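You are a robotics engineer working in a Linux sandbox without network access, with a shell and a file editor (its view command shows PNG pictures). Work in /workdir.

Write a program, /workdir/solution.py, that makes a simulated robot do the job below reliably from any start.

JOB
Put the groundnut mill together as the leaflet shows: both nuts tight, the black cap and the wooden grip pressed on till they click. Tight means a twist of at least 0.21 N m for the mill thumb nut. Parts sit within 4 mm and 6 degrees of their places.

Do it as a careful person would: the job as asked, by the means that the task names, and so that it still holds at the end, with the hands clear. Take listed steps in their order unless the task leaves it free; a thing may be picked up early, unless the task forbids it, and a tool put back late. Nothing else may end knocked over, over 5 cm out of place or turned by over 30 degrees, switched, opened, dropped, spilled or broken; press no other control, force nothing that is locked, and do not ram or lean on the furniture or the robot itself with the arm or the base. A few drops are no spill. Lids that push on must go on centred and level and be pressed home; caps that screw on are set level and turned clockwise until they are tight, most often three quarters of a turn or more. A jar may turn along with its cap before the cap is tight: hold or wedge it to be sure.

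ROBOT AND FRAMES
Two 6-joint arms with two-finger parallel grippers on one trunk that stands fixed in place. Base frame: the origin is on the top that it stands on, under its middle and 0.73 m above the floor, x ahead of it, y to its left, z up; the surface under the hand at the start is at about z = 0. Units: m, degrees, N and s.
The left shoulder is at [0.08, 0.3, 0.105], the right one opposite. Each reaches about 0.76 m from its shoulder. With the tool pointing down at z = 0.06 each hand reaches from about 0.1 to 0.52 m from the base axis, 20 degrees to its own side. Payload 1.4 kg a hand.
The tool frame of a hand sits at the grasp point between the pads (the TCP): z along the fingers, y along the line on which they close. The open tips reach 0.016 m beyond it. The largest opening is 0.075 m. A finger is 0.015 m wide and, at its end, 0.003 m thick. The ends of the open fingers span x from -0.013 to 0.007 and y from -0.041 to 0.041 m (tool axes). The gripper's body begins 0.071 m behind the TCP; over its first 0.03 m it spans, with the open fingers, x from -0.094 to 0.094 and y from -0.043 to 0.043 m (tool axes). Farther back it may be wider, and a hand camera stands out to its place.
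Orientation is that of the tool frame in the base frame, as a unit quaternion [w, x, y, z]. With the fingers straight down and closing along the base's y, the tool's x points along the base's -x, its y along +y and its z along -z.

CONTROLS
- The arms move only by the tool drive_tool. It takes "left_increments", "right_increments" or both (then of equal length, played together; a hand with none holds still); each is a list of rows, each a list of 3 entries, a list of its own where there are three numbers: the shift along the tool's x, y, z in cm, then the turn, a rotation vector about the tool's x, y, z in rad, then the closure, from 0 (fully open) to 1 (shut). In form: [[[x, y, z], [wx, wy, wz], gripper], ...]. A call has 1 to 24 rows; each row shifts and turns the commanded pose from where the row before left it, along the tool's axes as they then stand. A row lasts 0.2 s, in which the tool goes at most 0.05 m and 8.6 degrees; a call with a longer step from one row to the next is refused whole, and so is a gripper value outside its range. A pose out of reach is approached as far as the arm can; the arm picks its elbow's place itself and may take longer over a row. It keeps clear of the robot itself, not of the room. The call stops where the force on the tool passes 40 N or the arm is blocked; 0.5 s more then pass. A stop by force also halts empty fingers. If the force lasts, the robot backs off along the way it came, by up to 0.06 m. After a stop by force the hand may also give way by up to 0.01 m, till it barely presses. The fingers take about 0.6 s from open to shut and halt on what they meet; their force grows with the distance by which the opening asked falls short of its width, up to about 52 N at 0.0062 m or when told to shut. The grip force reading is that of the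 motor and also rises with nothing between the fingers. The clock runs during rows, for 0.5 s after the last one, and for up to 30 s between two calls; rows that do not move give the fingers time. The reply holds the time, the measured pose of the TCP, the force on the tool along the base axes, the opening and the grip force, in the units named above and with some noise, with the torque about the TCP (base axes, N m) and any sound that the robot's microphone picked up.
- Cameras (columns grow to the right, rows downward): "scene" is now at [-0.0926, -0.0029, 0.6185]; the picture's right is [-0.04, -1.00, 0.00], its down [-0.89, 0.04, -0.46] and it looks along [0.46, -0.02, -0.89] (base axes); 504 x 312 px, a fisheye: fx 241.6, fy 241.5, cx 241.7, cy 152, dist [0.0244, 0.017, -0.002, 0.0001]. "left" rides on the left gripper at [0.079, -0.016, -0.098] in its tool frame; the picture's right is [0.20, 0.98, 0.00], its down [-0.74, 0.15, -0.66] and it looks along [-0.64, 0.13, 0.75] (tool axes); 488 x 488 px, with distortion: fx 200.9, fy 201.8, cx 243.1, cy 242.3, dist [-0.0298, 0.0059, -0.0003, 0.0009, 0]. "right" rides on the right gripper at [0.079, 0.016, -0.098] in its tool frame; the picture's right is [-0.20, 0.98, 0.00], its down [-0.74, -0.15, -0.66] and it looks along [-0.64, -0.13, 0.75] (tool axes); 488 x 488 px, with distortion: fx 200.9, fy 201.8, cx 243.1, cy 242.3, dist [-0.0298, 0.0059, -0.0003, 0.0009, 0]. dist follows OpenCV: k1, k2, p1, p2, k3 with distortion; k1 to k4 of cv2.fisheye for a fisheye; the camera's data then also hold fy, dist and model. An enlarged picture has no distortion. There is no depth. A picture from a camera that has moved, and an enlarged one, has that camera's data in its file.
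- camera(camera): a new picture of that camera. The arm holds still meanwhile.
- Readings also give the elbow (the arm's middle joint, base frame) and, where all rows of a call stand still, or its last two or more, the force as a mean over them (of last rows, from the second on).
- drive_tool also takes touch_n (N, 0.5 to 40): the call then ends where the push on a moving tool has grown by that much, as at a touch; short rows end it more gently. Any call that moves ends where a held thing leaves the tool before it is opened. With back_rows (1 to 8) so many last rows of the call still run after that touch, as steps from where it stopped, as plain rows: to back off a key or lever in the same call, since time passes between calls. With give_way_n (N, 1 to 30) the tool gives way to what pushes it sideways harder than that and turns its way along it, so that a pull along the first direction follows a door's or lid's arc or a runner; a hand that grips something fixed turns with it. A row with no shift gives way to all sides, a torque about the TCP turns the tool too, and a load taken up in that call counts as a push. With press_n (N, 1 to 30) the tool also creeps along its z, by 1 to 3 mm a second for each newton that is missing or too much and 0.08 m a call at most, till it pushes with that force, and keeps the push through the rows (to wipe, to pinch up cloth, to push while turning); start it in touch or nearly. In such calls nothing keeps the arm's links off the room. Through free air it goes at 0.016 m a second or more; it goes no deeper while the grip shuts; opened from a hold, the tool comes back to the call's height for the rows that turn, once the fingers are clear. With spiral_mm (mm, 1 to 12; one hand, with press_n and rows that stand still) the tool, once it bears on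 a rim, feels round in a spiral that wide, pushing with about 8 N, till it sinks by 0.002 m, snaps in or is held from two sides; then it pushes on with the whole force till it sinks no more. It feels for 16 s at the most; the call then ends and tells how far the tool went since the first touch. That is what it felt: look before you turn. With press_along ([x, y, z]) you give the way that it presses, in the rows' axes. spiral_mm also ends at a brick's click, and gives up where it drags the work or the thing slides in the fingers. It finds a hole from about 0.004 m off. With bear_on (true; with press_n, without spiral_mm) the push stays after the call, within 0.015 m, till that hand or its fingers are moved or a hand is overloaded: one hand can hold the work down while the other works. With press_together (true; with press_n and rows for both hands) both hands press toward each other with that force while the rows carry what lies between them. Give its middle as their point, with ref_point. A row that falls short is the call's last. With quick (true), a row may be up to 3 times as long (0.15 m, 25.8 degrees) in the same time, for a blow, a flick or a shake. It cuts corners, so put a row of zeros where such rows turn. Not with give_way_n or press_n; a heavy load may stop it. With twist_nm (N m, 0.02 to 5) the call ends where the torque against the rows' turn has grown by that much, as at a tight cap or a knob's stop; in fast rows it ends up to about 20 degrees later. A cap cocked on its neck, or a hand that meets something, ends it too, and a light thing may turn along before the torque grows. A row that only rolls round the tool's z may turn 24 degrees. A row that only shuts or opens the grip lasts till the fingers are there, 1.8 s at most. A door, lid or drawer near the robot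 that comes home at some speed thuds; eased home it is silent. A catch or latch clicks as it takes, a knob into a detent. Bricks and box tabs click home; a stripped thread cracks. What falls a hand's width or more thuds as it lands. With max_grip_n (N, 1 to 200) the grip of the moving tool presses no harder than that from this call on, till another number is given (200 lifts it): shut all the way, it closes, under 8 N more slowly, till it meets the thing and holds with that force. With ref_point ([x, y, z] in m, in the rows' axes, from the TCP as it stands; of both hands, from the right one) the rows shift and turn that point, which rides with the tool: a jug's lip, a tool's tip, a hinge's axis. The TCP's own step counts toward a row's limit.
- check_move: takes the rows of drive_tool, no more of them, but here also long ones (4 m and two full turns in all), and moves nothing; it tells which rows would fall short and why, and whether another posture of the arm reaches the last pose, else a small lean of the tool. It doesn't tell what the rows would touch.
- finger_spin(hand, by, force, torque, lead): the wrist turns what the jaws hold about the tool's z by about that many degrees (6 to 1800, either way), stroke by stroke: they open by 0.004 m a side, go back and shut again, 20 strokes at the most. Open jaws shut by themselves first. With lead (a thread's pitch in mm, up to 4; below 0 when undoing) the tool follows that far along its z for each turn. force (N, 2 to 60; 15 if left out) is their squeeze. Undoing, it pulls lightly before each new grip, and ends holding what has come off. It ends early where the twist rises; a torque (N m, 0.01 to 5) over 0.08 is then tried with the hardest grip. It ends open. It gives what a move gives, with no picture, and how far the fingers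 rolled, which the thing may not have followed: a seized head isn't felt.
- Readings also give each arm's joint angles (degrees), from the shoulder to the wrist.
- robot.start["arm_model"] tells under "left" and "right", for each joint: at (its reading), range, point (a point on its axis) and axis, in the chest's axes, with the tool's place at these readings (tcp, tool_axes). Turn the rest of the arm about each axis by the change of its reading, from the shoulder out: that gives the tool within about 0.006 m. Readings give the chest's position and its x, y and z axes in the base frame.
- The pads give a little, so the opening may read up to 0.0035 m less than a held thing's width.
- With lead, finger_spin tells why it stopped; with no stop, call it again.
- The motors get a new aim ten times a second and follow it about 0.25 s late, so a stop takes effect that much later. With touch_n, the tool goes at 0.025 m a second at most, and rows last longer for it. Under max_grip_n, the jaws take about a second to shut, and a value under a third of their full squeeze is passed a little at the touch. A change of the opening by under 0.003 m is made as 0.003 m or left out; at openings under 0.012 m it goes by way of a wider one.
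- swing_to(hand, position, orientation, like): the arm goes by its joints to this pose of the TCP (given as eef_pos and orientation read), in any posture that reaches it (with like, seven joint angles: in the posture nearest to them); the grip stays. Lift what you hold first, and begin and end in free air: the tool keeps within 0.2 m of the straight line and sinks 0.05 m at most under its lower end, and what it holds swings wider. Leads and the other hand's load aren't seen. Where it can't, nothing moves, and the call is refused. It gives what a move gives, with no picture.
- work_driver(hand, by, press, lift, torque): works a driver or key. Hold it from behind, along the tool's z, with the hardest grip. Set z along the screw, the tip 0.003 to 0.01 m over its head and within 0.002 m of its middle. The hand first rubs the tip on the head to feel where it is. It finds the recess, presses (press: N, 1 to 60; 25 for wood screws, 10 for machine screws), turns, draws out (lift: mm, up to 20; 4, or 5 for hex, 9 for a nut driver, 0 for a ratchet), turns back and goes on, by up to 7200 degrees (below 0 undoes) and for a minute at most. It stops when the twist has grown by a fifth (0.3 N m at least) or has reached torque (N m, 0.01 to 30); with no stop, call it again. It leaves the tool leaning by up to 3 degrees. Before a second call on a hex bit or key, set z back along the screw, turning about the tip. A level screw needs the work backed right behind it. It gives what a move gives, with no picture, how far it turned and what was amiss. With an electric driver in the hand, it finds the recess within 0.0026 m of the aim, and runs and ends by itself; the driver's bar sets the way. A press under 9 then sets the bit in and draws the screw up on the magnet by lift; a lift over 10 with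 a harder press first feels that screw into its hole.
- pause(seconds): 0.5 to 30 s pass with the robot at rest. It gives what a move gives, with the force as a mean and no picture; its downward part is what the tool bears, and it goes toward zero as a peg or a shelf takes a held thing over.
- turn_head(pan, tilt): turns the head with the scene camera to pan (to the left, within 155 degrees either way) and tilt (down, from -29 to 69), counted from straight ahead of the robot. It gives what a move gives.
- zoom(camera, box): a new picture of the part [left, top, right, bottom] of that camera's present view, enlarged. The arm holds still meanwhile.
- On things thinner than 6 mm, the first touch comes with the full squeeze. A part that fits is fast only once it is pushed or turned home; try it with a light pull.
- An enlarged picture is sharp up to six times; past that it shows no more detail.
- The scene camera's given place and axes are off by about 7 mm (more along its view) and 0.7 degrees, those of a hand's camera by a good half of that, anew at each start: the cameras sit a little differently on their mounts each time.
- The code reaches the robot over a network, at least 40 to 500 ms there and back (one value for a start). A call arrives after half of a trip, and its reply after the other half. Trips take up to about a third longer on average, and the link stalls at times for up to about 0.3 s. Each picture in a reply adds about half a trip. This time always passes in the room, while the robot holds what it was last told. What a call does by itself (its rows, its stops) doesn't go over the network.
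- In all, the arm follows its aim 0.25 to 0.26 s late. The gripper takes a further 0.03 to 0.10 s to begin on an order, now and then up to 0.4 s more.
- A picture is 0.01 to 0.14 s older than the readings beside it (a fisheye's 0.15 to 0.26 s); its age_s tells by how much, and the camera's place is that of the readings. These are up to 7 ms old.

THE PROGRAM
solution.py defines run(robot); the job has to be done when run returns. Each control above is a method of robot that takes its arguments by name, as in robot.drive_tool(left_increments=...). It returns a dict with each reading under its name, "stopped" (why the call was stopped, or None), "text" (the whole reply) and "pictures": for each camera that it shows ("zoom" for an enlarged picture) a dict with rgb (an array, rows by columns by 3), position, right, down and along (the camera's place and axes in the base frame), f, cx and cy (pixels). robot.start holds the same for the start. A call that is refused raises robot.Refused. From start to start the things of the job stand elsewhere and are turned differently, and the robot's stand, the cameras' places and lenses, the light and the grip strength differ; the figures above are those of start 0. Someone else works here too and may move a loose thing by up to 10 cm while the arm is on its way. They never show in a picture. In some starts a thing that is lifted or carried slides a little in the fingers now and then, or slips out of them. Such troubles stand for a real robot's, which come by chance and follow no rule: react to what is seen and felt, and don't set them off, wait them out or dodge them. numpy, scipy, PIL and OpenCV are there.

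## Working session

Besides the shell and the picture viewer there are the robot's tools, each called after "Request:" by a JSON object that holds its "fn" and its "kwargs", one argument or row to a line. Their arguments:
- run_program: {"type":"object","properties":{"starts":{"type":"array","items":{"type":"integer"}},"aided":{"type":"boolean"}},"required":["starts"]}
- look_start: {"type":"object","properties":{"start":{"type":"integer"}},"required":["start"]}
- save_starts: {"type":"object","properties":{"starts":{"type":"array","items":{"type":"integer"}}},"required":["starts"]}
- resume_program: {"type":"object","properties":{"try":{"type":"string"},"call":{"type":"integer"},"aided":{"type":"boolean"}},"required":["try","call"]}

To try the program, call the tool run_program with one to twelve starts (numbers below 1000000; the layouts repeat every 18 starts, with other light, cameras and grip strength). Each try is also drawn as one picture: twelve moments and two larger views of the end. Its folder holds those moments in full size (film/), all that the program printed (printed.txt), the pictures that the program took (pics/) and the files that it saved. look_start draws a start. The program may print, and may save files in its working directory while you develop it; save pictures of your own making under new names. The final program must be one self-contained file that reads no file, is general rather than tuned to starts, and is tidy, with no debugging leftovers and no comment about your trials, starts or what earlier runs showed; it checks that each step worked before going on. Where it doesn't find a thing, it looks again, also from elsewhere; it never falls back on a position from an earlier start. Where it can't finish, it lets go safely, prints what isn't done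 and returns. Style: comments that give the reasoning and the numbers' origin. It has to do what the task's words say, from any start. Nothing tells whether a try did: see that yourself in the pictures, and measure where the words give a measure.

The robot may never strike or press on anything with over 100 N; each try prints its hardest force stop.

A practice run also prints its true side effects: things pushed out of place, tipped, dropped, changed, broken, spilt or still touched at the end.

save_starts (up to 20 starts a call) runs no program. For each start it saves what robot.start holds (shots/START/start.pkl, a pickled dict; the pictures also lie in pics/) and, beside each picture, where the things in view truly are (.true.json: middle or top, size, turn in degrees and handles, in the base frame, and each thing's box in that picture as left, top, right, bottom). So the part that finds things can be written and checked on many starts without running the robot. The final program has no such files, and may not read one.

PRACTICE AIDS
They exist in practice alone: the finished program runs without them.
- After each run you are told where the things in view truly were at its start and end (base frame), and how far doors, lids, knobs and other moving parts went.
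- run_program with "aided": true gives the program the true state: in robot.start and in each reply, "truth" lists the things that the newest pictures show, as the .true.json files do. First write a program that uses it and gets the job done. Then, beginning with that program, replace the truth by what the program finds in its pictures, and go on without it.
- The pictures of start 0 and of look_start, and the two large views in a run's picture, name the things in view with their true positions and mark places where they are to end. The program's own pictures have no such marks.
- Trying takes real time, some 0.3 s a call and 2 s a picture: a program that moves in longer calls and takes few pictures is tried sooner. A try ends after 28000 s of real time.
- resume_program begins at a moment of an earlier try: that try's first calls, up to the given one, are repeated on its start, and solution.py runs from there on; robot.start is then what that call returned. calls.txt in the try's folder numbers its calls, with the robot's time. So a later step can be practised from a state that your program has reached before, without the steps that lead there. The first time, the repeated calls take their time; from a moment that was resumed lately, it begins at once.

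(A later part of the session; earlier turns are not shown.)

```bash
cd /workdir/dev; cat p8_table.py; cat plan17.py
```

```text
# ----------------------------------------------------------------------------
# What is where, and the moves that every step shares.
# ----------------------------------------------------------------------------
class Seat:
    """A part's place in the stand's frame (mm). On its way down the part passes `gates`:
    heights at which it meets a peg, each with the points of the part that must be on
    target there. It is let go `drop` above its place."""

    def __init__(self, name, height, gates, x=0, yaw=0, drop=2):
        self.name, self.height, self.release = name, height * MM, (height + drop) * MM
        self.gates = [(z * MM, np.array(mouths) * MM) for z, mouths in gates]
        self.top = self.gates[0][0] if name != "hopper" else TIP * MM  # above this it is clear of the mill
        self.place = upright((x * MM, 0, height * MM), yaw * DEG)


BOSS, STUD, TIP = 62, 178, 217  # the heights of the boss, the studs and the seated spindle
BORE = [(0, 0, 0)]
# In the leaflet's order. The stand's x points to the left; the leaflet has the crank to the right.
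# The hand does not fit down between the posts, so burrs and worm slide the last of their way.
SEATS = [Seat("bowl", 30, [(BOSS, BORE)]),
         Seat("spindle", 30, [(BOSS, BORE)]),
         Seat("lower burr", 62, [(TIP, BORE)], drop=70),
         Seat("upper burr", 77, [(TIP, BORE)], drop=55),
         Seat("worm", 98, [(TIP, BORE)], drop=34),
         Seat("hopper", 94, [(STUD - 26, [(-POST, 0, 26), (POST, 0, 26)])]),
         Seat("bridge", 146, [(TIP, BORE), (STUD, [(-POST, 0, 0), (POST, 0, 0)])]),
         Seat("nut", 160, [(STUD, BORE)], x=POST, drop=8),
         Seat("nut", 160, [(STUD, BORE)], x=-POST, drop=8),
         Seat("collar", 160, [(TIP, BORE)]),
         Seat("crank", 190, [(TIP, BORE)], yaw=180),
         Seat("cap", 204.5, [(TIP, BORE)]),
         Seat("grip", 204.5, [(231, BORE)], x=-PIN)]
SPINDLE, CRANK, CAP, GRIP = 1, 10, 11, 12
DROOPING = SEATS[CRANK].place @ pose((0, 0, 0.9 * MM), spins(1, 2.6 * DEG))  # the crank in its play, under the cap

PARK = np.array([0, 130, 75, 40, 0, 0]) * DEG  # folded up and back, out of the head's view
BENCH = np.array([0.04, -0.45]), np.array([0.68, 0.62])  # all of the table that the arms reach
STAND_SKIN = skin_of(STAND, 4 * MM)


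def tucking(arm):
    """The way from the parking pose to one in which the arm has turned its shoulder to the
    back. That makes room for the other hand at its foot. It turns inwards, standing nearly straight."""
    back = -170 * np.sign(arm.linkage.base[1])
    return [PARK] + list(np.array([[0, 100, 28, -30, 0, 0], [back, 100, 28, -30, 0, 0], [back, 90, 22, -25, 0, 0]]) * DEG)


def is_tucked(arm):
    return abs(arm.q[0]) > 150 * DEG


def is_parked(arm):
    return is_tucked(arm) or np.abs(arm.q - PARK).max() < 4 * DEG


def at_foot(arm, part):
    return length((part.middle - arm.linkage.base)[:2]) < 0.15


class Part:
    def __init__(self, name, T):
        self.name, self.kind, self.T = name, KINDS[name], T
        self.reach = None  # how well a hand will get at it when its turn comes, once that is known
        self.fall = 0.0  # how far above its seat it left the fingers
        self.doubted = False  # whether a hand's camera has tried the other ways in which it might lie

    @property
    def middle(self):
        return carry(self.T, self.kind.middle)

    @property
    def toppled(self):
        return abs(self.T[2, 2] - rests_of(self.name)[0][2, 2]) > 0.2

    def is_like(self, other):
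        """Whether both are of a kind and lie in the same way on the same spot."""
        return (self.kind is other.kind and length(self.middle - other.middle) < 0.012
                and angle_between(self.T[:3, 2], other.T[:3, 2]) < 20 * DEG)


class Hold:
    """A part in a hand. T is the part's pose in tool axes as last seen, `gripped` that
    which it had when the fingers closed or when it had last clearly slid."""

    def __init__(self, arm, part, grasp, T):
        self.arm, self.part, self.grasp, self.T, self.gripped = arm, part, grasp, T, T
        self.threaded = False  # whether it is on its peg

    @property
    def pose(self):
        return self.arm.tool @ self.T

    @property
    def empty(self):
        """The pads give, so a held part reads about 1.5 mm narrower than it is."""
        return abs(self.arm.opening + 1.5 * MM - self.grasp.width) > 4.5 * MM

    def as_on_table(self):
        """The grasp that it will have once it rests on the table."""
        swung = length(turn_of(self.T @ self.grasp.tool)) > 15 * DEG
        return self.grasp.as_held(inverse(self.grasp.tool) if swung else self.T)

    def tool_for(self, goal):
        return goal @ inverse(self.T)

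    def point(self, of_part=(0, 0, 0)):
        return carry(self.T, of_part)


@functools.cache
def rests_of(name):
    """The poses in which a part may rest on the table, the usual one first. They are tilts,
    and for the hopper, which rolls on its cone until an ear touches, spins too."""
    tilts = {"spindle": (0, 90), "upper burr": (0, 90, 180), "worm": (0, 90), "collar": (0, 90), "cap": (0, 90, 180),
             "nut": (0, 90, 45, 180), "grip": (86.7, 0)}.get(name, (0,))
    turns = [spins(1, tilt * DEG) for tilt in tilts]
    if name == "hopper":
        turns += [spins(0, 49.2 * DEG) @ spins(2, spin * DEG) for spin in (0, -10, 10, -20, 20, -30, 30)]
    return [pose(-(KINDS[name].skin @ R[2]).min() * UP, R) for R in turns]


class Table:
    def __init__(self, robot):
        self.robot, self.sounds = robot, []
        self.arms = [Arm(robot, "left", self.sounds), Arm(robot, "right", self.sounds)]
        self.stand = self.head = self.left_edge = self.hold = None
        self.loose, self.fitted, self.clutter = [], [], np.zeros((0, 3))
        self.lost = []  # parts as they were thought to be when they turned out not to be there
        self.fixtures = None  # the clutter as it was at first
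        self.blind = 0  # how many times running a hand's camera has not made out the stand

    def parts(self, but=()):
        """The parts at rest."""
        return [p for p in self.fitted + self.loose if p not in but and not (self.hold and p is self.hold.part)]

    def scene(self, *but):
        """Everything at rest with a known shape and place."""
        return [(STAND, self.stand)] + [(p.kind.solids, p.T) for p in self.parts(but)]

    def load(self):
        """The held part as a scene."""
        return [(self.hold.part.kind.solids, self.hold.pose)] if self.hold else []

    def named(self, name):
        return [p for p in self.loose if p.name == name]

    def other(self, arm):
        return self.arms[arm is self.arms[0]]

    def space(self, arm, but=(), more=()):
        """What is in an arm's way, less some parts (the first being the one it is to take) and with some more."""
        other = self.other(arm)
        rest = tucking(other)[-1] if is_tucked(other) or but and at_foot(other, but[0]) else PARK
        # The wall is 85 mm beyond the table's edge. A rail stands out 60 mm from it, 0.3 m up.
        rail = [(x, self.left_edge + 0.018, z) for x in np.arange(-0.4, 0.7, 0.01) for z in (0.28, 0.3, 0.32)]
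        return Space(np.vstack([carry(self.stand, STAND_SKIN), self.clutter, rail]
                               + [carry(p.T, p.kind.skin) for p in self.parts(but) + list(more)]),
                     self.left_edge + 0.08, robot_rods(other.linkage, rest))

    # ---- looking with the head

    def head_view(self, points=None):
        """The head's view of some points, or else of the whole table."""
        if points is not None:
            return View(self.robot.zoom(camera="scene", box=self.head.box_around(points))["pictures"]["zoom"],
                        self.head.eye)
        pixels = self.head.project(grid(*BENCH, 0.1))
        low = np.maximum(pixels.min(0), 0)
        high = np.minimum(pixels.max(0) + 10, [self.head.width, self.head.height])
        side = 134  # enlarged nearly four times, a pixel is under a millimetre
        lefts, tops = (np.linspace(a, b - side, int(np.ceil((b - a - 8) / (side - 8)))).astype(int).tolist()
                       for a, b in zip(low, high))
        return View(stitched([self.robot.zoom(camera="scene", box=[x, y, x + side, y + side])["pictures"]["zoom"]
                              for x in lefts for y in tops]), self.head.eye)

    def find_stand(self, view):
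        """Finds the stand, and corrects the head camera so that it stands level on z = 0."""
        if self.stand is None:
            starts = [(T, 0.015) for _, T in search(view, Colours(view), KINDS["plate"], np.eye(4), *BENCH, [])[:3]]
        else:  # where it was, and else as far round about as someone may have moved it
            starts = [(shifted(self.stand, by), 0.04) for by in sorted(grid([-0.07] * 2, [0.07] * 2, 0.07), key=length)]
        solids = STAND + [Placed(p.kind.solids, inverse(self.stand) @ p.T) for p in self.fitted]
        fits = [(None, 0.0)]
        for rough, reach in starts:
            slid = sorted((slide_to_edges(view, solids, turned_about(rough, UP * a * DEG, rough[:3, 3]), [], reach)
                           for a in range(-12, 13, 2)), key=lambda start: -start[1])
            fits += [fit([view], solids, T, [], (reach, [0.7 * DEG, 0.7 * DEG, 10 * DEG]), rough)[:2] for T, _ in slid[:3]]
            T, support = max(fits, key=lambda f: f[1])
            if support > 0.42:
                break
        if len(fits) == 1 or support < 0.35:
            raise Trouble("the stand does not show")
        level = upright([*T[:2, 3], 0], np.pi / 2 + wrap(yaw_of(T) - np.pi / 2, np.pi))
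        if self.stand is None:
            view.eye = self.head.eye = upright(level[:3, 3], yaw_of(T)) @ inverse(T) @ view.eye
        elif np.abs(carry(level, hull_of(STAND)) - carry(self.stand, hull_of(STAND))).max() < 8 * MM:
            return
        for part in self.fitted:
            part.T = level @ inverse(self.stand) @ part.T
        self.stand = level
        for arm in self.arms:
            arm.at_mill = None

    def survey(self):
        """Parks the arms and finds the parts still to be fitted, and all else that is in the way."""
        for arm in self.arms:
            self.park(arm)
        view = self.head_view()
        self.find_stand(view)
        colours = Colours(view)
        self.forget(*[p for p in self.parts(self.fitted) if self.has_gone(view, colours, p)])
        self.identify(view, colours, *BENCH)
        self.map_clutter(view, colours)
        if self.fixtures is None:
            self.fixtures = cKDTree(self.clutter)

    def forget(self, *parts):
        self.loose, self.lost = [p for p in self.loose if p not in parts], self.lost + list(parts)

    def has_gone(self, view, colours, part):
        """Whether bare table shows where the part was. The slim spindle goes with its holder."""
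        if part.name == "spindle" and part.T[2, 2] > 0.9:
            return all(self.has_gone(view, colours, holder) for holder in self.named("holder"))
        pixels = view.project(carry(part.T, part.kind.core))
        return view.pick(colours.table & ~colours.blank, pixels, False).mean() > 0.3

    def missing(self, name):
        wanted = 1 if name == "holder" else sum(seat.name == name for seat in SEATS[len(self.fitted):])
        return wanted - len(self.named(name))

    def identify(self, view, colours, low, high, hidden=()):
        """Looks for the missing parts between two corners on the table. Large and brightly
        coloured things come first: they then explain their share of the picture."""
        for name in ("holder", "bowl", "hopper", "crank", "bridge", "nut", "grip", "upper burr",
                     "lower burr", "collar", "worm", "cap", "spindle"):
            count, found = self.missing(name), []
            # Nothing lies toppled before the work begins. The standing spindle goes with its holder.
            for rest in rests_of(name)[name == "spindle":1 if self.fixtures is None else None] * (count > 0):
                found += [(score, Part(name, T)) for score, T in
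                          search(view, colours, KINDS[name], rest, low, high, self.scene() + list(hidden), count)]
            for holder in self.named("holder") * (name == "spindle" and count > 0):
                part = Part(name, shifted(holder.T, 6 * MM * UP))
                support = fit([view], part.kind.solids, part.T, self.scene() + list(hidden), (2 * MM, 1 * DEG))[1]
                found.append((1.2 if self.fixtures is None else 0.6 + 1.5 * support, part))
            for score, part in sorted(((score - self.doubt(part), part) for score, part in found), key=lambda f: -f[0]):
                if score > 0.9 and self.missing(name) > 0 and all(length(p.middle - part.middle) > 0.015 for p in self.loose):
                    self.loose.append(part)

    def doubt(self, part):
        """What speaks against a find: that it was looked for there in vain, or that it
        is toppled, above all where something else has stood from the first."""
        doubt = 0.25 * sum(part.is_like(other) for other in self.lost)
        if part.toppled:
            doubt += 0.1 if self.fixtures.query(part.middle)[0] > 0.008 else 0.6
        return doubt

    def map_clutter(self, view, colours):
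        """Whatever is neither table nor a known thing is taken to be as big as it could
        be: a column on each spot, as high as the picture stays covered above it."""
        links = [([Lathe([(0, -70), (70, -35), (70, 35), (0, 70)])], pose(centre)) for arm in self.arms
                 for centre in np.vstack([arm_balls(arm.linkage, arm.q)[:5], arm.linkage.base])]
        plates = [([box(-55, 55, -125, 125, 0, 20)], pose(arm.linkage.base * [1, 1, 0])) for arm in self.arms]
        known = silhouette(view, self.scene() + links + plates, 5) | colours.blank
        spots = grid(BENCH[0] - [0, 0.1], BENCH[1] + 0.08, 0.008)
        on_table = view.pick(colours.table & ~colours.blank, view.project(spots), False)
        self.left_edge = float(np.percentile(spots[on_table & (spots[:, 0] > 0.2), 1], 99.8))
        strange = cv2.morphologyEx((~colours.table & ~known).astype(np.uint8), cv2.MORPH_OPEN, np.ones((3, 3))) > 0
        spots = spots[spots[:, 1] < self.left_edge - 0.012]
        # Well behind the stand there are only the leaflets, which lean back by 25 degrees or so.
        lean = np.where(spots[:, 0] > self.stand[0, 3] + 0.16, np.tan(18 * DEG), 0)
        columns = spots[:, None] + np.arange(0, 0.28, 0.008)[:, None] * (UP + lean[:, None, None] * [1, 0, 0])
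        pixels = view.project(columns)
        covered = view.pick(strange, pixels, False)
        standing = np.cumprod(covered | ~view.inside(pixels) | view.pick(known, pixels, True), 1) > 0
        standing &= np.cumsum(covered[:, ::-1] | ~view.inside(pixels)[:, ::-1], 1)[:, ::-1] > 0
        self.clutter = columns[standing & covered[:, :1]]

    # ---- moving

    def load_points(self, arm):
        return self.hold.point(skin_of(self.hold.part.kind.solids, 0.012)) if self.hold and self.hold.arm is arm else None

    def travel(self, arm, goal, gap=None):
        """Takes the arm through free air to a tool pose or to joint angles. Empty
        fingers get the given `gap`: if it is narrower before, and else afterwards."""
        goal = arm.joints(goal) if np.ndim(goal) == 2 else goal
        if arm.linkage.slack(goal) < 0:
            raise Trouble(f"a pose is out of the {arm.side} arm's reach")
        if is_tucked(arm):
            self.sweep(arm, tucking(arm)[::-1])
        load, nodes = self.load_points(arm), [arm.q, goal]
        gap = arm.gap if gap is None or load is not None else gap
        if self.stand is not None:
            nodes = self.space(arm).route(arm, goal, min(arm.opening, gap or WIDEST), load)
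        self.sweep(arm, nodes, min(gap, arm.gap))
        arm.set_gap(gap)

    def sweep(self, arm, nodes, gap=None):
        """Takes the joints from node to node, easing in and out of each leg."""
        path = []
        for a, b in zip(nodes, nodes[1:]):
            step = inverse(arm.tools(a)) @ arm.tools(b)
            count = int(max(length(step[:3, 3]) / 0.028, np.abs(b - a).max() / (5 * DEG))) + 3
            path += [a + (b - a) * (1 - np.cos(np.pi * (n + 1) / count)) / 2 for n in range(count)]
        stopped = arm.follow(path, gap)
        if stopped:
            raise Trouble(f"the {arm.side} arm was stopped on its way: {stopped}")
        arm.aim = arm.q + np.clip(arm.aim - arm.q, -arm.SAG, arm.SAG)

    def park(self, arm, tucked=False):
        if not is_parked(arm):
            self.travel(arm, PARK)
        if tucked and not is_tucked(arm):
            self.sweep(arm, tucking(arm))

    def vantage(self, arm, room):
        """Goes to a place, `room` clear of things, from which the hand's camera sees the whole mill."""
        heading = np.arctan2(*(self.stand[:2, 3] - arm.linkage.base[:2])[::-1])
        back = np.array([np.cos(heading), np.sin(heading), 0])
        views = np.array([pose(self.stand[:3, 3] - d * back + z * UP, hand_axes(heading, t * DEG))
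                          for d in (0.07, 0.11, 0.15, 0.2, 0.25) for z, t in ((0.26, 32), (0.22, 25), (0.17, 18))])
        q = arm.joints(views)
        gap = max(arm.gap, 0.04)  # it looks between the fingers, too
        free = np.minimum(self.space(arm).clearance(arm, np.nan_to_num(q), gap, self.load_points(arm)), room)
        self.travel(arm, views[np.argmax(np.where(arm.linkage.slack(q) > 4 * DEG, free, -1))], gap)

    def bring_out(self, arm, part=None):
        """Only one arm is out at a time. Its first move is to get its bearings."""
        self.park(self.other(arm), part and at_foot(self.other(arm), part))
        if arm.at_mill is None:
            self.vantage(arm, 0.04)
            self.get_bearings(arm)
        arm.is_at(*arm.at_mill)

    def get_bearings(self, arm, also=()):
        """Corrects the arm's readings by how its camera sees the stand and the parts that sit firmly on it.
        A true fit has a support of 0.5 to 0.7, a false one about 0.3. Returns the picture, which shows `also` too."""
        level = arm.tool[2, 2] > -0.6  # the camera of a level hand looks up, and sees only the top of the mill
        firm = [p for p in self.parts(self.loose)
                if p.name in ("bowl", "hopper", "bridge") + ("nut", "collar", "crank", "cap") * bool(level)]
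        mill = STAND + [Placed(p.kind.solids, inverse(self.stand) @ p.T) for p in firm]
        rest = [(p.kind.solids, p.T) for p in self.parts(firm)]
        guess, found = (arm.tool, arm.q), []
        for roll in (None, 0, -5, 5)[arm.at_mill is None:]:
            arm.is_at(*guess)
            view = arm.look(np.vstack([carry(self.stand, hull_of(mill) * (1.1 if roll is None else 1.5))]
                                      + [carry(T, hull_of(solids)) for solids, T in self.load() + list(also)]))
            for attempt in range(5):
                others, before = rest + [arm.hand()] + self.load(), arm.tool
                if roll is not None and not attempt:
                    start = turned_about(self.stand, view.eye[:3, 2] * roll * DEG, self.stand[:3, 3] + 0.08 * UP)
                    T, support = locate(view, mill, start, others, (0.025, 5 * DEG), 0.036, wide=True)
                else:
                    T, support = locate(view, mill, self.stand, others, (6 * MM, 1.5 * DEG), 0.012,
                                        carry(inverse(self.stand), before[:3, 3]))
                arm.is_at(self.stand @ inverse(T) @ before)
                view.eye = arm.tool @ arm.mount
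                if length((arm.tool - before)[:3, 3]) < 3 * MM:
                    break
            support *= min(len(visible_edges(view, mill, self.stand, others)[0]) / 100, 1)  # few edges fit anywhere
            found.append((support, arm.tool, view))
            if support > 0.52:
                break
        support, tool, view = max(found, key=lambda f: f[0])
        self.blind = self.blind + 1 if support < 0.42 else 0
        if self.blind:
            arm.is_at(*guess)
            arm.at_mill = None
            raise Trouble(f"the {arm.side} hand's camera does not make out the stand")
        arm.is_at(tool)
        arm.learn(2 * MM, 0.5 * DEG)
        arm.at_mill = arm.tool, arm.q
        return view

    def look_around(self, name):
        """Searches for a part with the hands' cameras: first where the head cannot see,
        and near where it was last. Each look takes in a patch beyond the fingertips."""
        spots = grid(BENCH[0], (BENCH[1][0], self.left_edge), 0.025) + 0.01 * UP
        spots = spots[cKDTree(carry(self.stand, STAND_SKIN)).query(spots)[0] > 0.012]

        def in_sight(eye, points):
            return first_hit(self.scene(), eye, unit(points - eye)) > np.linalg.norm(points - eye, axis=1)
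        last = [p.middle for p in self.lost if p.name == name][-1:] or [self.stand[:3, 3]]
        odds = np.exp(-np.linalg.norm((spots - last[0])[:, :2], axis=1) / 0.12)
        odds[in_sight(self.head.eye[:3, 3], spots)] *= 0.2
        looks = []
        for arm in self.arms:
            tools = spread_out(arm, (0.17, 0.24, 0.31, 0.38, 0.45), ((0.08, 0), (0.13, 5), (0.19, 15)), (-50, 0, 50))
            # Each search draws other places to look from.
            tools = tools[(arm.linkage.slack(arm.joints(tools)) > 5 * DEG) & (np.random.random(len(tools)) < 0.6)]
            for tool in tools[self.space(arm).clearance(arm, arm.joints(tools), WIDEST) > 0.02]:
                eye = carry(tool, arm.mount[:3, 3])
                seen = np.flatnonzero((unit(spots - eye) @ tool[:3, :3] @ unit([-0.6, 0, 0.8]) > np.cos(24 * DEG))
                                      & (np.linalg.norm(spots - eye, axis=1) < 0.42))
                looks.append((arm, tool, seen[in_sight(eye, spots[seen])]))
        for _ in range(12):
            arm, tool, seen = max(looks, key=lambda look: odds[look[2]].sum())
            odds[seen] *= 0.15
            self.bring_out(arm)
            self.travel(arm, tool, WIDEST)
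            view = arm.look(around(spots[seen], 0.02))
            self.identify(view, Colours(view), spots[seen].min(0) - 0.02, spots[seen].max(0) + 0.02, [arm.hand()])
            if self.named(name):
                return
        raise Trouble(f"the {name} does not show")
# offline: survey + plan every layout with teleporting arms
exec(open('/workdir/dev/off.py').read())
import glob, time, multiprocessing as mp
cv2.setNumThreads(1)
ALL=[0,1,2,3,4,6,7,8,9,10,11,12,13,14,15,16,17]
class Fake:
    def __init__(s,n): s.start=pickle.load(open(f'/workdir/shots/{n}/start.pkl','rb'))
def make(n):
    L=pickle.load(open(glob.glob(f'/workdir/runs/00[89]_start{n}/log.pkl')[0],'rb'))
    J=Assembler(Fake(n))
    J.head=View(L['wide']); J.head_view=lambda p=None: View(stitched(L['tiles']),J.head.eye)
    for a in J.arms: a.q=PARK.copy()
    J.survey(); return J
f = lambda T: 'h%.0f t%.0f' % (np.arctan2(-T[0, 1], T[1, 1]) / DEG, np.arccos(-T[2, 2]) / DEG)
def go(J,arm,goal,gap):
    if is_tucked(arm): arm.q=PARK.copy()
    goal=arm.joints(goal) if np.ndim(goal)==2 else goal
    nodes=J.space(arm).route(arm,goal,gap,J.load_points(arm)); arm.q=goal; return len(nodes)
def do(J,part,m,out):
    t=time.time(); arm=m.arm; other=J.arms[arm is J.arms[0]]; legs=[]
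    try:
        if not is_parked(other): legs.append(go(J,other,PARK,WIDEST))
        if at_foot(other,part): other.q=tucking(other)[-1]; legs.append(' TUCK')
        part.T=m.source; way=approach(part.name,m.grasp,part.T)
        legs.append(go(J,arm,shifted(part.T@m.grasp.start,1.3*way),m.grasp.gap))
        J.hold=Hold(arm,part,m.grasp,inverse(m.grasp.tool)); arm.q=arm.joints(shifted(part.T@m.grasp.start,0.058*UP))
        if m.seat:
            legs.append(go(J,arm,J.hold.tool_for(m.at(m.seat.top+15*MM,m.twist)),m.grasp.width))
        else:
            legs.append(go(J,arm,J.hold.tool_for(shifted(m.target,0.035*UP)),m.grasp.width))
    except Trouble as e: legs.append('!! '+str(e))
    if m.seat:
        part.T=m.at(m.seat.height); J.loose.remove(part); J.fitted.append(part); arm.q=arm.joints(m.at(m.seat.top+12*MM,m.twist)@m.grasp.tool)
    else:
        part.T=m.target; part.reach=1.0; arm.q=arm.joints(shifted(m.target@m.grasp.tool,approach(part.name,m.grasp,m.target)))
    J.hold=None
    if m.merit<0.35 or not m.seat or part.name in('grip','crank') or any(isinstance(l,str) for l in legs): out.append(f"{part.name[:7]}:{arm.side[0]}{'' if m.seat else '>'}{' '+f(m.target@m.grasp.tool) if m.seat and part.name in('grip',) else ''}{' skew%.0f'%(length(turn_of(inverse(m.grasp.start)@m.grasp.tool))/DEG) if np.abs(m.grasp.start-m.grasp.tool).max()>1e-6 else ''} {m.merit:.2f}"+''.join(l for l in legs if isinstance(l,str))+(' (%.0fs)'%(time.time()-t) if time.time()-t>5 else ''))
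def job(n):
    out=[]; t0=time.process_time()
    try:
        J=make(n); out.append('missing %s'%[k for k in KINDS if k!='plate' and J.missing(k)>0])
        for step in range(13):
            if step==2 and J.missing('grip'): J.loose.append(Part('grip',pickle.load(open('/workdir/runs/029_start0/state_12.pkl','rb'))['loose'][-1][1])); print(J.loose[-1].middle)
            for part,m in iter(J.early_move,None): out.append('EARLY'); do(J,part,m,out)
            while len(J.fitted)==step:
                part=J.named(SEATS[step].name)[0]; do(J,part,J.choose_move(part,step),out)
            if step==CAP:
                while abs(J.astray)>2.5*DEG:
                    a,tools=J.best_fork(32,8); out+=['fork %s %.0f'%(a.side[0],J.astray/DEG)]*(abs(J.astray)>0.15)
                    hub=J.fitted[CRANK].T[:3,3]; J.fitted[CRANK].T=turned_about(J.fitted[CRANK].T,swing(*((T[:3,3]-hub)*[1,1,0] for T in tools[[0,-1]])),hub)
            if step==9: J.fitted[1].T=upright(J.fitted[1].T[:3,3],np.random.default_rng(n).uniform(0,1.05))
            if SEATS[step].name=='nut':
                a,tools=J.widest_swivel(J.fitted[step]); out+=[f'swivel {a.side[0]} {len(tools)*7}']*(len(tools)<10)
        J.fitted[CRANK].T=J.stand@DROOPING; a,c=J.best_clamp()
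        J.fitted[CRANK].T=turned_about(J.fitted[CRANK].T,0.1*UP,J.stand[:3,3]); b,tools=J.best_fork(57,28.4)
        o=J.arms[a is J.arms[0]]
        go(J,o,PARK,WIDEST); go(J,a,J.stand @ DROOPING @ c @ pose((0, 0, -0.06)),WIDEST)
    except Exception as e: out.append('FAIL '+str(e))
    _print(n,'cpu %.0f'%(time.process_time()-t0),' | '.join(out),flush=True)
if __name__=='__main__':
    mp.Pool(2).map(job,[int(a) for a in sys.argv[1:]] or ALL,1)
```

```bash
cd /workdir/dev; cat pa_handle.py
```

```text
# ----------------------------------------------------------------------------
# Taking a part up, and putting it on its peg or on the table.
# ----------------------------------------------------------------------------
class Fitter(Planner):
    def take_hold(self, part, move):
        """Brings the hand to a part in stages, each aimed by a picture, and closes it."""
        arm, grasp = move.arm, move.grasp
        self.bring_out(arm, part)
        part.T = move.source
        way = approach(part.name, grasp, part.T)
        self.travel(arm, shifted(part.T @ grasp.start, 1.3 * way), grasp.gap)
        self.sight(arm, part, rough=True)
        arm.settle(shifted(part.T @ grasp.start, 0.75 * way), within=2 * MM)
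        self.sight(arm, part)
        if part.toppled and part.name != "hopper":
            self.feel_table(arm, part.T @ grasp.start)
        stopped = arm.line(shifted(part.T @ grasp.start, 2 * MM * UP), touch_n=25)
        if stopped:
            raise Trouble(f"the fingers did not get to the {part.name}: {stopped}")
        self.sight(arm, part)
        arm.settle(part.T @ grasp.start, within=1 * MM)
        # Closing centres it and sets it square to the pads.
        T = inverse(arm.tool) @ part.T @ grasp.start @ inverse(grasp.tool)
        T[1, 3] -= carry(T, grasp.point)[1]
        if part.name != "hopper":
            T = turned_about(T, swing(T[:3, 2], T[:3, 2] * [1, 0, 1]), carry(T, grasp.point))
        hold = Hold(arm, part, grasp, T)
        arm.set_gap(0)
        for attempt in range(3):
            if arm.opening > grasp.width + 1 * MM:  # it has jammed askew; each new bite turns it further
                arm.set_gap(arm.opening + 5 * MM)
                arm.set_gap(0)
        if hold.empty:
            self.forget(part)
            raise Trouble(f"the fingers closed to {arm.opening / MM:.0f} mm on the {part.name}")
        self.hold = hold

    def feel_table(self, arm, goal):
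        """A small part on its side shows its distance badly, so the fingertips go on down
        beside it until they meet the table. By then the arm has bent by some 2 mm."""
        def lowest(tool):
            return (hand_centres(tool[None], arm.opening)[0, :, 2] - HAND[:, 3]).min()
        if not arm.line(shifted(goal, -(lowest(goal) + 0.02) * UP), 0.025, touch_n=10) or lowest(arm.tool) > 0.014:
            raise Trouble("the fingertips do not find the table")
        arm.is_at(shifted(arm.tool, -(lowest(arm.tool) + 2 * MM) * UP))

    def take(self, part, move):
        try:
            self.take_hold(part, move)
        except Trouble:
            self.mishaps.append((move.arm, move.source @ move.grasp.start))
            raise
        stopped = move.arm.withdraw(0.058 * UP)
        self.see_hold()
        if stopped:
            raise Trouble(f"the {part.name} could not be lifted: {stopped}")

    def sight(self, arm, part, rough=False):
        """Corrects the arm's readings, and the part's turn, by how the hand's camera sees
        the part. The spindle is too slim for that; its holder serves instead."""
        mark = self.named("holder")[0] if part.name == "spindle" and part.T[2, 2] > 0.9 else part
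        kind, reach = mark.kind, 0.032 if rough else 0.008  # in a new posture a hand is up to 25 mm off
        view = arm.look(around(np.vstack([carry(p.T, p.kind.corners) for p in (mark, part)]), reach))
        lean = 1.0 if kind.size > 0.025 else 0.5 if rough else 0.2  # a small part shows too little of its tilt
        rise = 0.1 if part.toppled and part.name != "hopper" else 0.4
        spread, guess, found = (reach * np.array([0.4, 0.4, rise]), np.array([lean, lean, 4]) * DEG), arm.tool, []
        for lean_by, yaw in [(0, 0), (-3, 0), (3, 0)] + [(0, a) for a in (-10, 10) if kind.period or mark.T[2, 2] < 0.9]:
            arm.is_at(turned_about(guess, lean_by * DEG * guess[:3, 1], mark.middle))
            view.eye = arm.tool @ arm.mount
            T, support = locate(view, kind.solids, turned_about(mark.T, yaw * DEG * UP, mark.middle),
                                self.scene(mark) + [arm.hand()], spread, reach, wide=rough)
            found.append((support - 0.05 * bool(found), T, arm.tool))
            if support > 0.55:
                break
        support, T, tool = max(found, key=lambda f: f[0])
        if support < (0.35 if rough else 0.3):
            arm.is_at(guess)
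            self.forget(*{mark, part})
            raise Trouble(f"the {mark.name} is not where it was")
        # The part rests level, so a tilt in the picture is the hand's.
        tilt, middle = swing(T[:3, :3] @ mark.T[2, :3], UP), carry(T, kind.middle)
        arm.is_at(shifted(turned_about(tool, tilt, middle), mark.middle - middle))
        arm.learn(6 * MM, 4 * DEG)
        if kind.period or mark.T[2, 2] < 0.9:
            mark.T = turned_about(mark.T, UP * turn_of(T @ inverse(mark.T))[2], mark.middle)
        view.eye = arm.tool @ arm.mount
        if mark is not part:
            self.see_lean(view, part, [arm.hand()])
        elif part in self.loose and not part.doubted and (support < 0.6 or any(p.kind is kind for p in self.lost)):
            self.reconsider(view, part, self.scene(part) + [arm.hand()], support)

    def reconsider(self, view, part, others, support):
        """Tries the other ways in which a part might lie; from afar its ends look much alike."""
        kind, colours, part.doubted = part.kind, Colours(view), True
        starts = [T for rest in rests_of(part.name)[part.name == "spindle":]
                  for _, T in search(view, colours, kind, rest, part.middle - 0.015, part.middle + 0.015, others)[:1]]
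        starts.append(turned_about(part.T, np.pi * UP, part.middle))
        spread = np.array([4, 4, 0.7]) * MM, np.array([0.5, 0.5, 5]) * DEG
        T, better = max((locate(view, kind.solids, T, others, spread, 6 * MM) for T in starts), key=lambda f: f[1])
        turned = min(length(turn_of(alias @ inverse(part.T))) for alias in alike(kind, T))
        if better > max(support + 0.08, 0.5) and turned > 8 * DEG:
            part.T = shifted(T, -carry(T, kind.skin)[:, 2].min() * UP)
            raise Trouble(f"the {part.name} lies otherwise than it seemed")

    def see_lean(self, view, spindle, others, upright_at=None):
        """Measures how the spindle leans in its bore. Its hexagon, whose turn is not known, is left out."""
        others = others + self.scene(spindle) + [(spindle.kind.solids[2:], spindle.T)]
        spindle.T = fit([view], spindle.kind.solids[:2], spindle.T, others,
                        (0.3 * MM, [0.8 * DEG, 0.8 * DEG, 1e-3]), upright_at, 3 * MM, np.array([0, 0, 0.015]))[0]

    def see_hold(self, views=None):
        """Measures how the part sits in the fingers."""
        hold = self.hold
        arm, kind, T, pivot = hold.arm, hold.part.kind, hold.T, hold.grasp.point
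        if hold.empty:
            raise Trouble(f"the {kind.name} has slipped out of the fingers")
        views = [copy.copy(view) for view in views or [arm.look(around(carry(hold.pose, kind.corners), 6 * MM))]]
        for view in views:  # all this goes on in the tool's axes
            view.eye = inverse(arm.tool) @ view.eye
        others = [(solids, inverse(arm.tool) @ T) for solids, T in [arm.hand()] + self.scene()]
        spread = (np.array([1.5, 0.7, 1.5]) * MM, np.array([2, 3, 2]) * DEG)
        seen, support, _ = fit(views, kind.solids, T, others, spread, hold.gripped, 2.5 * MM, pivot)
        if support < 0.45:  # it has slid between the pads or, unless its peg holds it upright, turned on them
            turns = [(0, a, 0) for a in (0, -6, 6, -12, 12, -20, 20, -30, 30)]
            turns += [a * T[:3, :3] @ unit(np.cross(pivot, UP)) for a in (-16, -8, 8, 16) if kind.name == "hopper"]
            starts = sorted((slide_to_edges(views[0], kind.solids, turned_about(T, np.multiply(by, DEG), hold.point(pivot)),
                                            others, 0.012) for by in turns[:1 if hold.threaded else None]),
                            key=lambda start: -start[1])
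            spread = (np.array([8, 1, 8]) * MM, spread[1] if hold.threaded else np.array([5, 20, 5]) * DEG)
            for start, _ in starts[:3]:
                other = fit(views, kind.solids, start, others, spread, T, 3 * MM, pivot)
                if other[1] > support + 0.08:
                    seen, support, _ = other
        if not kind.period:  # a round part's spin does not show
            seen = pose(seen[:3, 3], turn(swing(T[:3, 2], seen[:3, 2])) @ T[:3, :3])
        hold.T, slid = seen, inverse(hold.gripped) @ seen
        if support > 0.45 and (length(carry(slid, pivot) - pivot) > 2.5 * MM or length(turn_of(slid)) > 5 * DEG):
            hold.gripped = seen

    def put_down(self, target):
        """Sets the held part on the table. If it has swung far round in the fingers,
        the hand comes down as it took it, and the table swings it back."""
        hold, arm = self.hold, self.hold.arm
        self.travel(arm, shifted(self.setting_down(target), 0.035 * UP))
        self.see_hold()
        arm.settle(shifted(self.setting_down(target), 0.02 * UP), within=3 * MM)
        arm.line(shifted(target @ self.hold.as_on_table().tool, -3 * MM * UP), 0.025, touch_n=20)
        arm.set_gap(hold.grasp.gap)
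        hold.part.T, hold.part.reach, self.hold = target, 1.0, None
        arm.withdraw(approach(hold.part.name, hold.grasp, target))

    def set_aside(self, *wished):
        """Sets the held part down at the first of some poses that the hand can bring it to, or else on any free spot."""
        hold = self.hold
        space, grasps = self.space(hold.arm), [hold.as_on_table()]
        for T in list(wished) + self.free_spots(hold.part, wished[-1]):
            (merit,), (target,) = self.pick_merits(space, hold.arm, hold.part.name, T, grasps)
            if merit > -0.1:
                return self.put_down(target)
        raise Trouble(f"there is nowhere to put the {hold.part.name} down")

    def setting_down(self, target):
        """The tool's pose as the held part first touches the table on its way to a target."""
        tool = target @ self.hold.as_on_table().tool
        return shifted(tool, -carry(tool @ self.hold.T, self.hold.part.kind.skin)[:, 2].min() * UP)

    # ---- putting on

    def see_peg(self, view, seat):
        """How far the top of the peg that takes a part is from where it should be. Seen in
        the same picture as the part, it makes up for what the bearings are off as well."""
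        others = [self.hold.arm.hand()] + self.load()
        if seat.name == "nut":
            stud = STAND[6 if seat.place[0, 3] > 0 else 4]
            others += [([s for s in STAND if s is not stud], self.stand)] + self.scene()[1:]
            return (fit([view], [stud], self.stand, others, (np.array([1.5, 1.5, 0.7]) * MM, 1e-3))[0] - self.stand)[:3, 3]
        if seat.name == "grip":
            crank, pin = self.fitted[CRANK], [PIN * MM, 0, 0.041]
            crank.T = max((fit([view], crank.kind.solids, start, self.scene(crank) + others,
                               (0.8 * MM, np.array([1, 1, 4]) * DEG), self.stand @ DROOPING, pivot=np.zeros(3))
                           for start in (crank.T, self.stand @ DROOPING)), key=lambda f: f[1])[0]
            return carry(crank.T, pin) - carry(self.stand @ SEATS[CRANK].place, pin)
        spindle = self.fitted[SPINDLE]
        self.see_lean(view, spindle, others, upright(self.stand[:3, 3] + SEATS[SPINDLE].height * UP, yaw_of(spindle.T)))
        return carry(spindle.T, [0, 0, 0.187]) - self.stand[:3, 3] - TIP * MM * UP

    def observe(self, seat=None):
        """One picture tells where the held part is over the stand, or over the peg of a seat. Returns its pose."""
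        arm = self.hold.arm
        views = [self.get_bearings(arm)]
        if self.hold.part.name == "spindle":  # its tip hangs far below the pads; a second eye gives its depth
            views.append(self.head_view(carry(self.hold.pose, [[0, 0, 0], [0, 0, 0.1]])))
        self.see_hold(views)
        if seat:
            arm.is_at(shifted(arm.tool, -self.see_peg(views[0], seat)))
        return self.hold.pose

    def line_up(self, goal, mouths, peg):
        """Brings the held part to a pose, by eye, above all its points `mouths`.
        The arm scatters by most of a millimetre from one move to the next."""
        hold = self.hold
        for attempt in range(6):
            T = self.observe(peg)
            miss = np.linalg.norm((carry(goal, mouths) - carry(T, mouths)) * [1, 1, 0.5], axis=1).max()
            if miss < (1.3 + 0.2 * attempt + 0.2 * (len(mouths) - 1)) * MM and angle_between(T[:3, 2], UP) < 1.5 * DEG:
                return
            hold.arm.settle(hold.tool_for(goal), hold.point(mouths.mean(0)))

    def pass_gate(self, goal, mouths, peg):
        """Starts the held part on a peg; `goal` is its pose as the two just meet. A nudge too
        short to build up a harmful force tries the way, and a picture tells whether it has sunk."""
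        arm = self.hold.arm
        for x, y in ((0, 0), (0, 0), (1, 0), (-1, 0), (0, 1), (0, -1)):
            self.line_up(shifted(goal, np.array([1.5 * x, 1.5 * y, 3]) * MM), mouths, peg)
            point, down = self.hold.point(mouths.mean(0)), 0
            for depth in (11 * MM, 4 * MM):
                arm.nudge(point, -depth * UP, 3)
                down, sunk = down + depth, goal[2, 3] - self.observe(peg)[2, 3]
                if sunk > 3.5 * MM:
                    self.hold.threaded = True
                    return
                if sunk < 1 * MM:
                    break
            arm.nudge(point, down * UP, 2)
        raise Trouble(f"the {self.hold.part.name} does not go on")

    def start_on(self, move):
        """Takes the held part to the mill and through its gates."""
        hold, arm, seat = self.hold, move.arm, move.seat
        self.bring_out(arm)
        self.travel(arm, hold.tool_for(move.at(seat.top + 15 * MM, move.twist)))
        for height, mouths in seat.gates:
            twist = move.twist if height == seat.top else 0.0
            if self.observe()[2, 3] - height > 0.025:
                arm.line(hold.tool_for(move.at(height + 6 * MM, twist)), touch_n=15)
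            else:
                arm.settle(hold.tool_for(move.at(height + 4 * MM, twist)), hold.point(mouths.mean(0)))
            self.pass_gate(move.at(height, twist), mouths, seat if len(mouths) == 1 and height > 0.1 else None)

    def lower(self, goal, tries=4):
        """Lowers the held part along its peg. Returns whether it has got to the goal.
        Where it binds, it is lifted a little and straightened first."""
        hold = self.hold
        for attempt in range(tries):
            if attempt:
                hold.arm.line(hold.tool_for(shifted(goal, (short + 2 * MM) * UP)))
                self.observe()
            hold.arm.line(hold.tool_for(goal), 0.025, touch_n=12 + 4 * attempt)
            short = self.observe()[2, 3] - goal[2, 3]
            if short < 3.5 * MM:
                return True
        return False

    def let_go(self, move):
        """Opens the hand and lifts it clear of the mill."""
        arm, seat, grasp, part = move.arm, move.seat, self.hold.grasp, self.hold.part
        roomy = self.space(arm).clearance(arm, arm.q[None], grasp.gap)[0] > 5 * MM
        arm.set_gap(grasp.gap if roomy else grasp.width + 10 * MM)
        part.fall = max(self.hold.pose[2, 3], seat.release) - seat.height
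        part.T, self.hold = move.at(seat.height), None
        if part in self.loose:
            self.loose.remove(part)
            self.fitted.append(part)
        arm.withdraw(UP * max(seat.top + 0.012 - seat.height - part.fall, 0.02))

    def rise_of(self, arm, part, highest):
        """Measures how far above its seat a part has come to rest, up to `highest`."""
        self.vantage(arm, 0.02)
        view = self.get_bearings(arm, also=[(part.kind.solids, shifted(part.T, highest * UP))])
        others = self.scene(part) + [arm.hand()]
        fits = [fit([view], part.kind.solids, shifted(part.T, rise * UP), others, ([2 * MM, 2 * MM, 4 * MM], 1 * DEG),
                    reach=3 * MM, pivot=np.zeros(3)) for rise in np.arange(0, highest + 0.006, 0.006)]
        # A part that was felt to go down has to show clearly that it has not.
        T = max(fits, key=lambda f: f[1] + 0.1 * (f is fits[0]))[0]
        return T[2, 3] - part.T[2, 3]

    def back_off(self):
        """Takes each hand into free air: straight up, or if it is empty and that is better, backwards."""
        for arm in (arm for arm in self.arms if not is_parked(arm) and self.stand is not None):
            load, space, paths = self.load_points(arm), self.space(arm), []
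            if load is None and arm.gap == 0:
                arm.set_gap(arm.opening + 12 * MM)
            for way in [UP] + [-arm.tool[:3, 2]] * (load is None):
                path = arm.joints([shifted(arm.tool, far * way) for far in np.arange(0, 0.2, 0.01)])
                path = path[:max(np.argmin(np.r_[arm.linkage.slack(path), -1] > 0), 1)]
                room = space.clearance(arm, path, arm.opening, load)
                count = np.argmax(room > 0.012) + 1 if room.max() > 0.012 else len(path)
                paths.append((np.minimum(room[:count] - 0.004, 0).sum() + min(room.max(), 0.012), path[1:count]))
            path = max(paths, key=lambda p: p[0])[1]
            if len(path):
                arm.follow(path)
        if self.hold:
            self.hold.threaded = False
```

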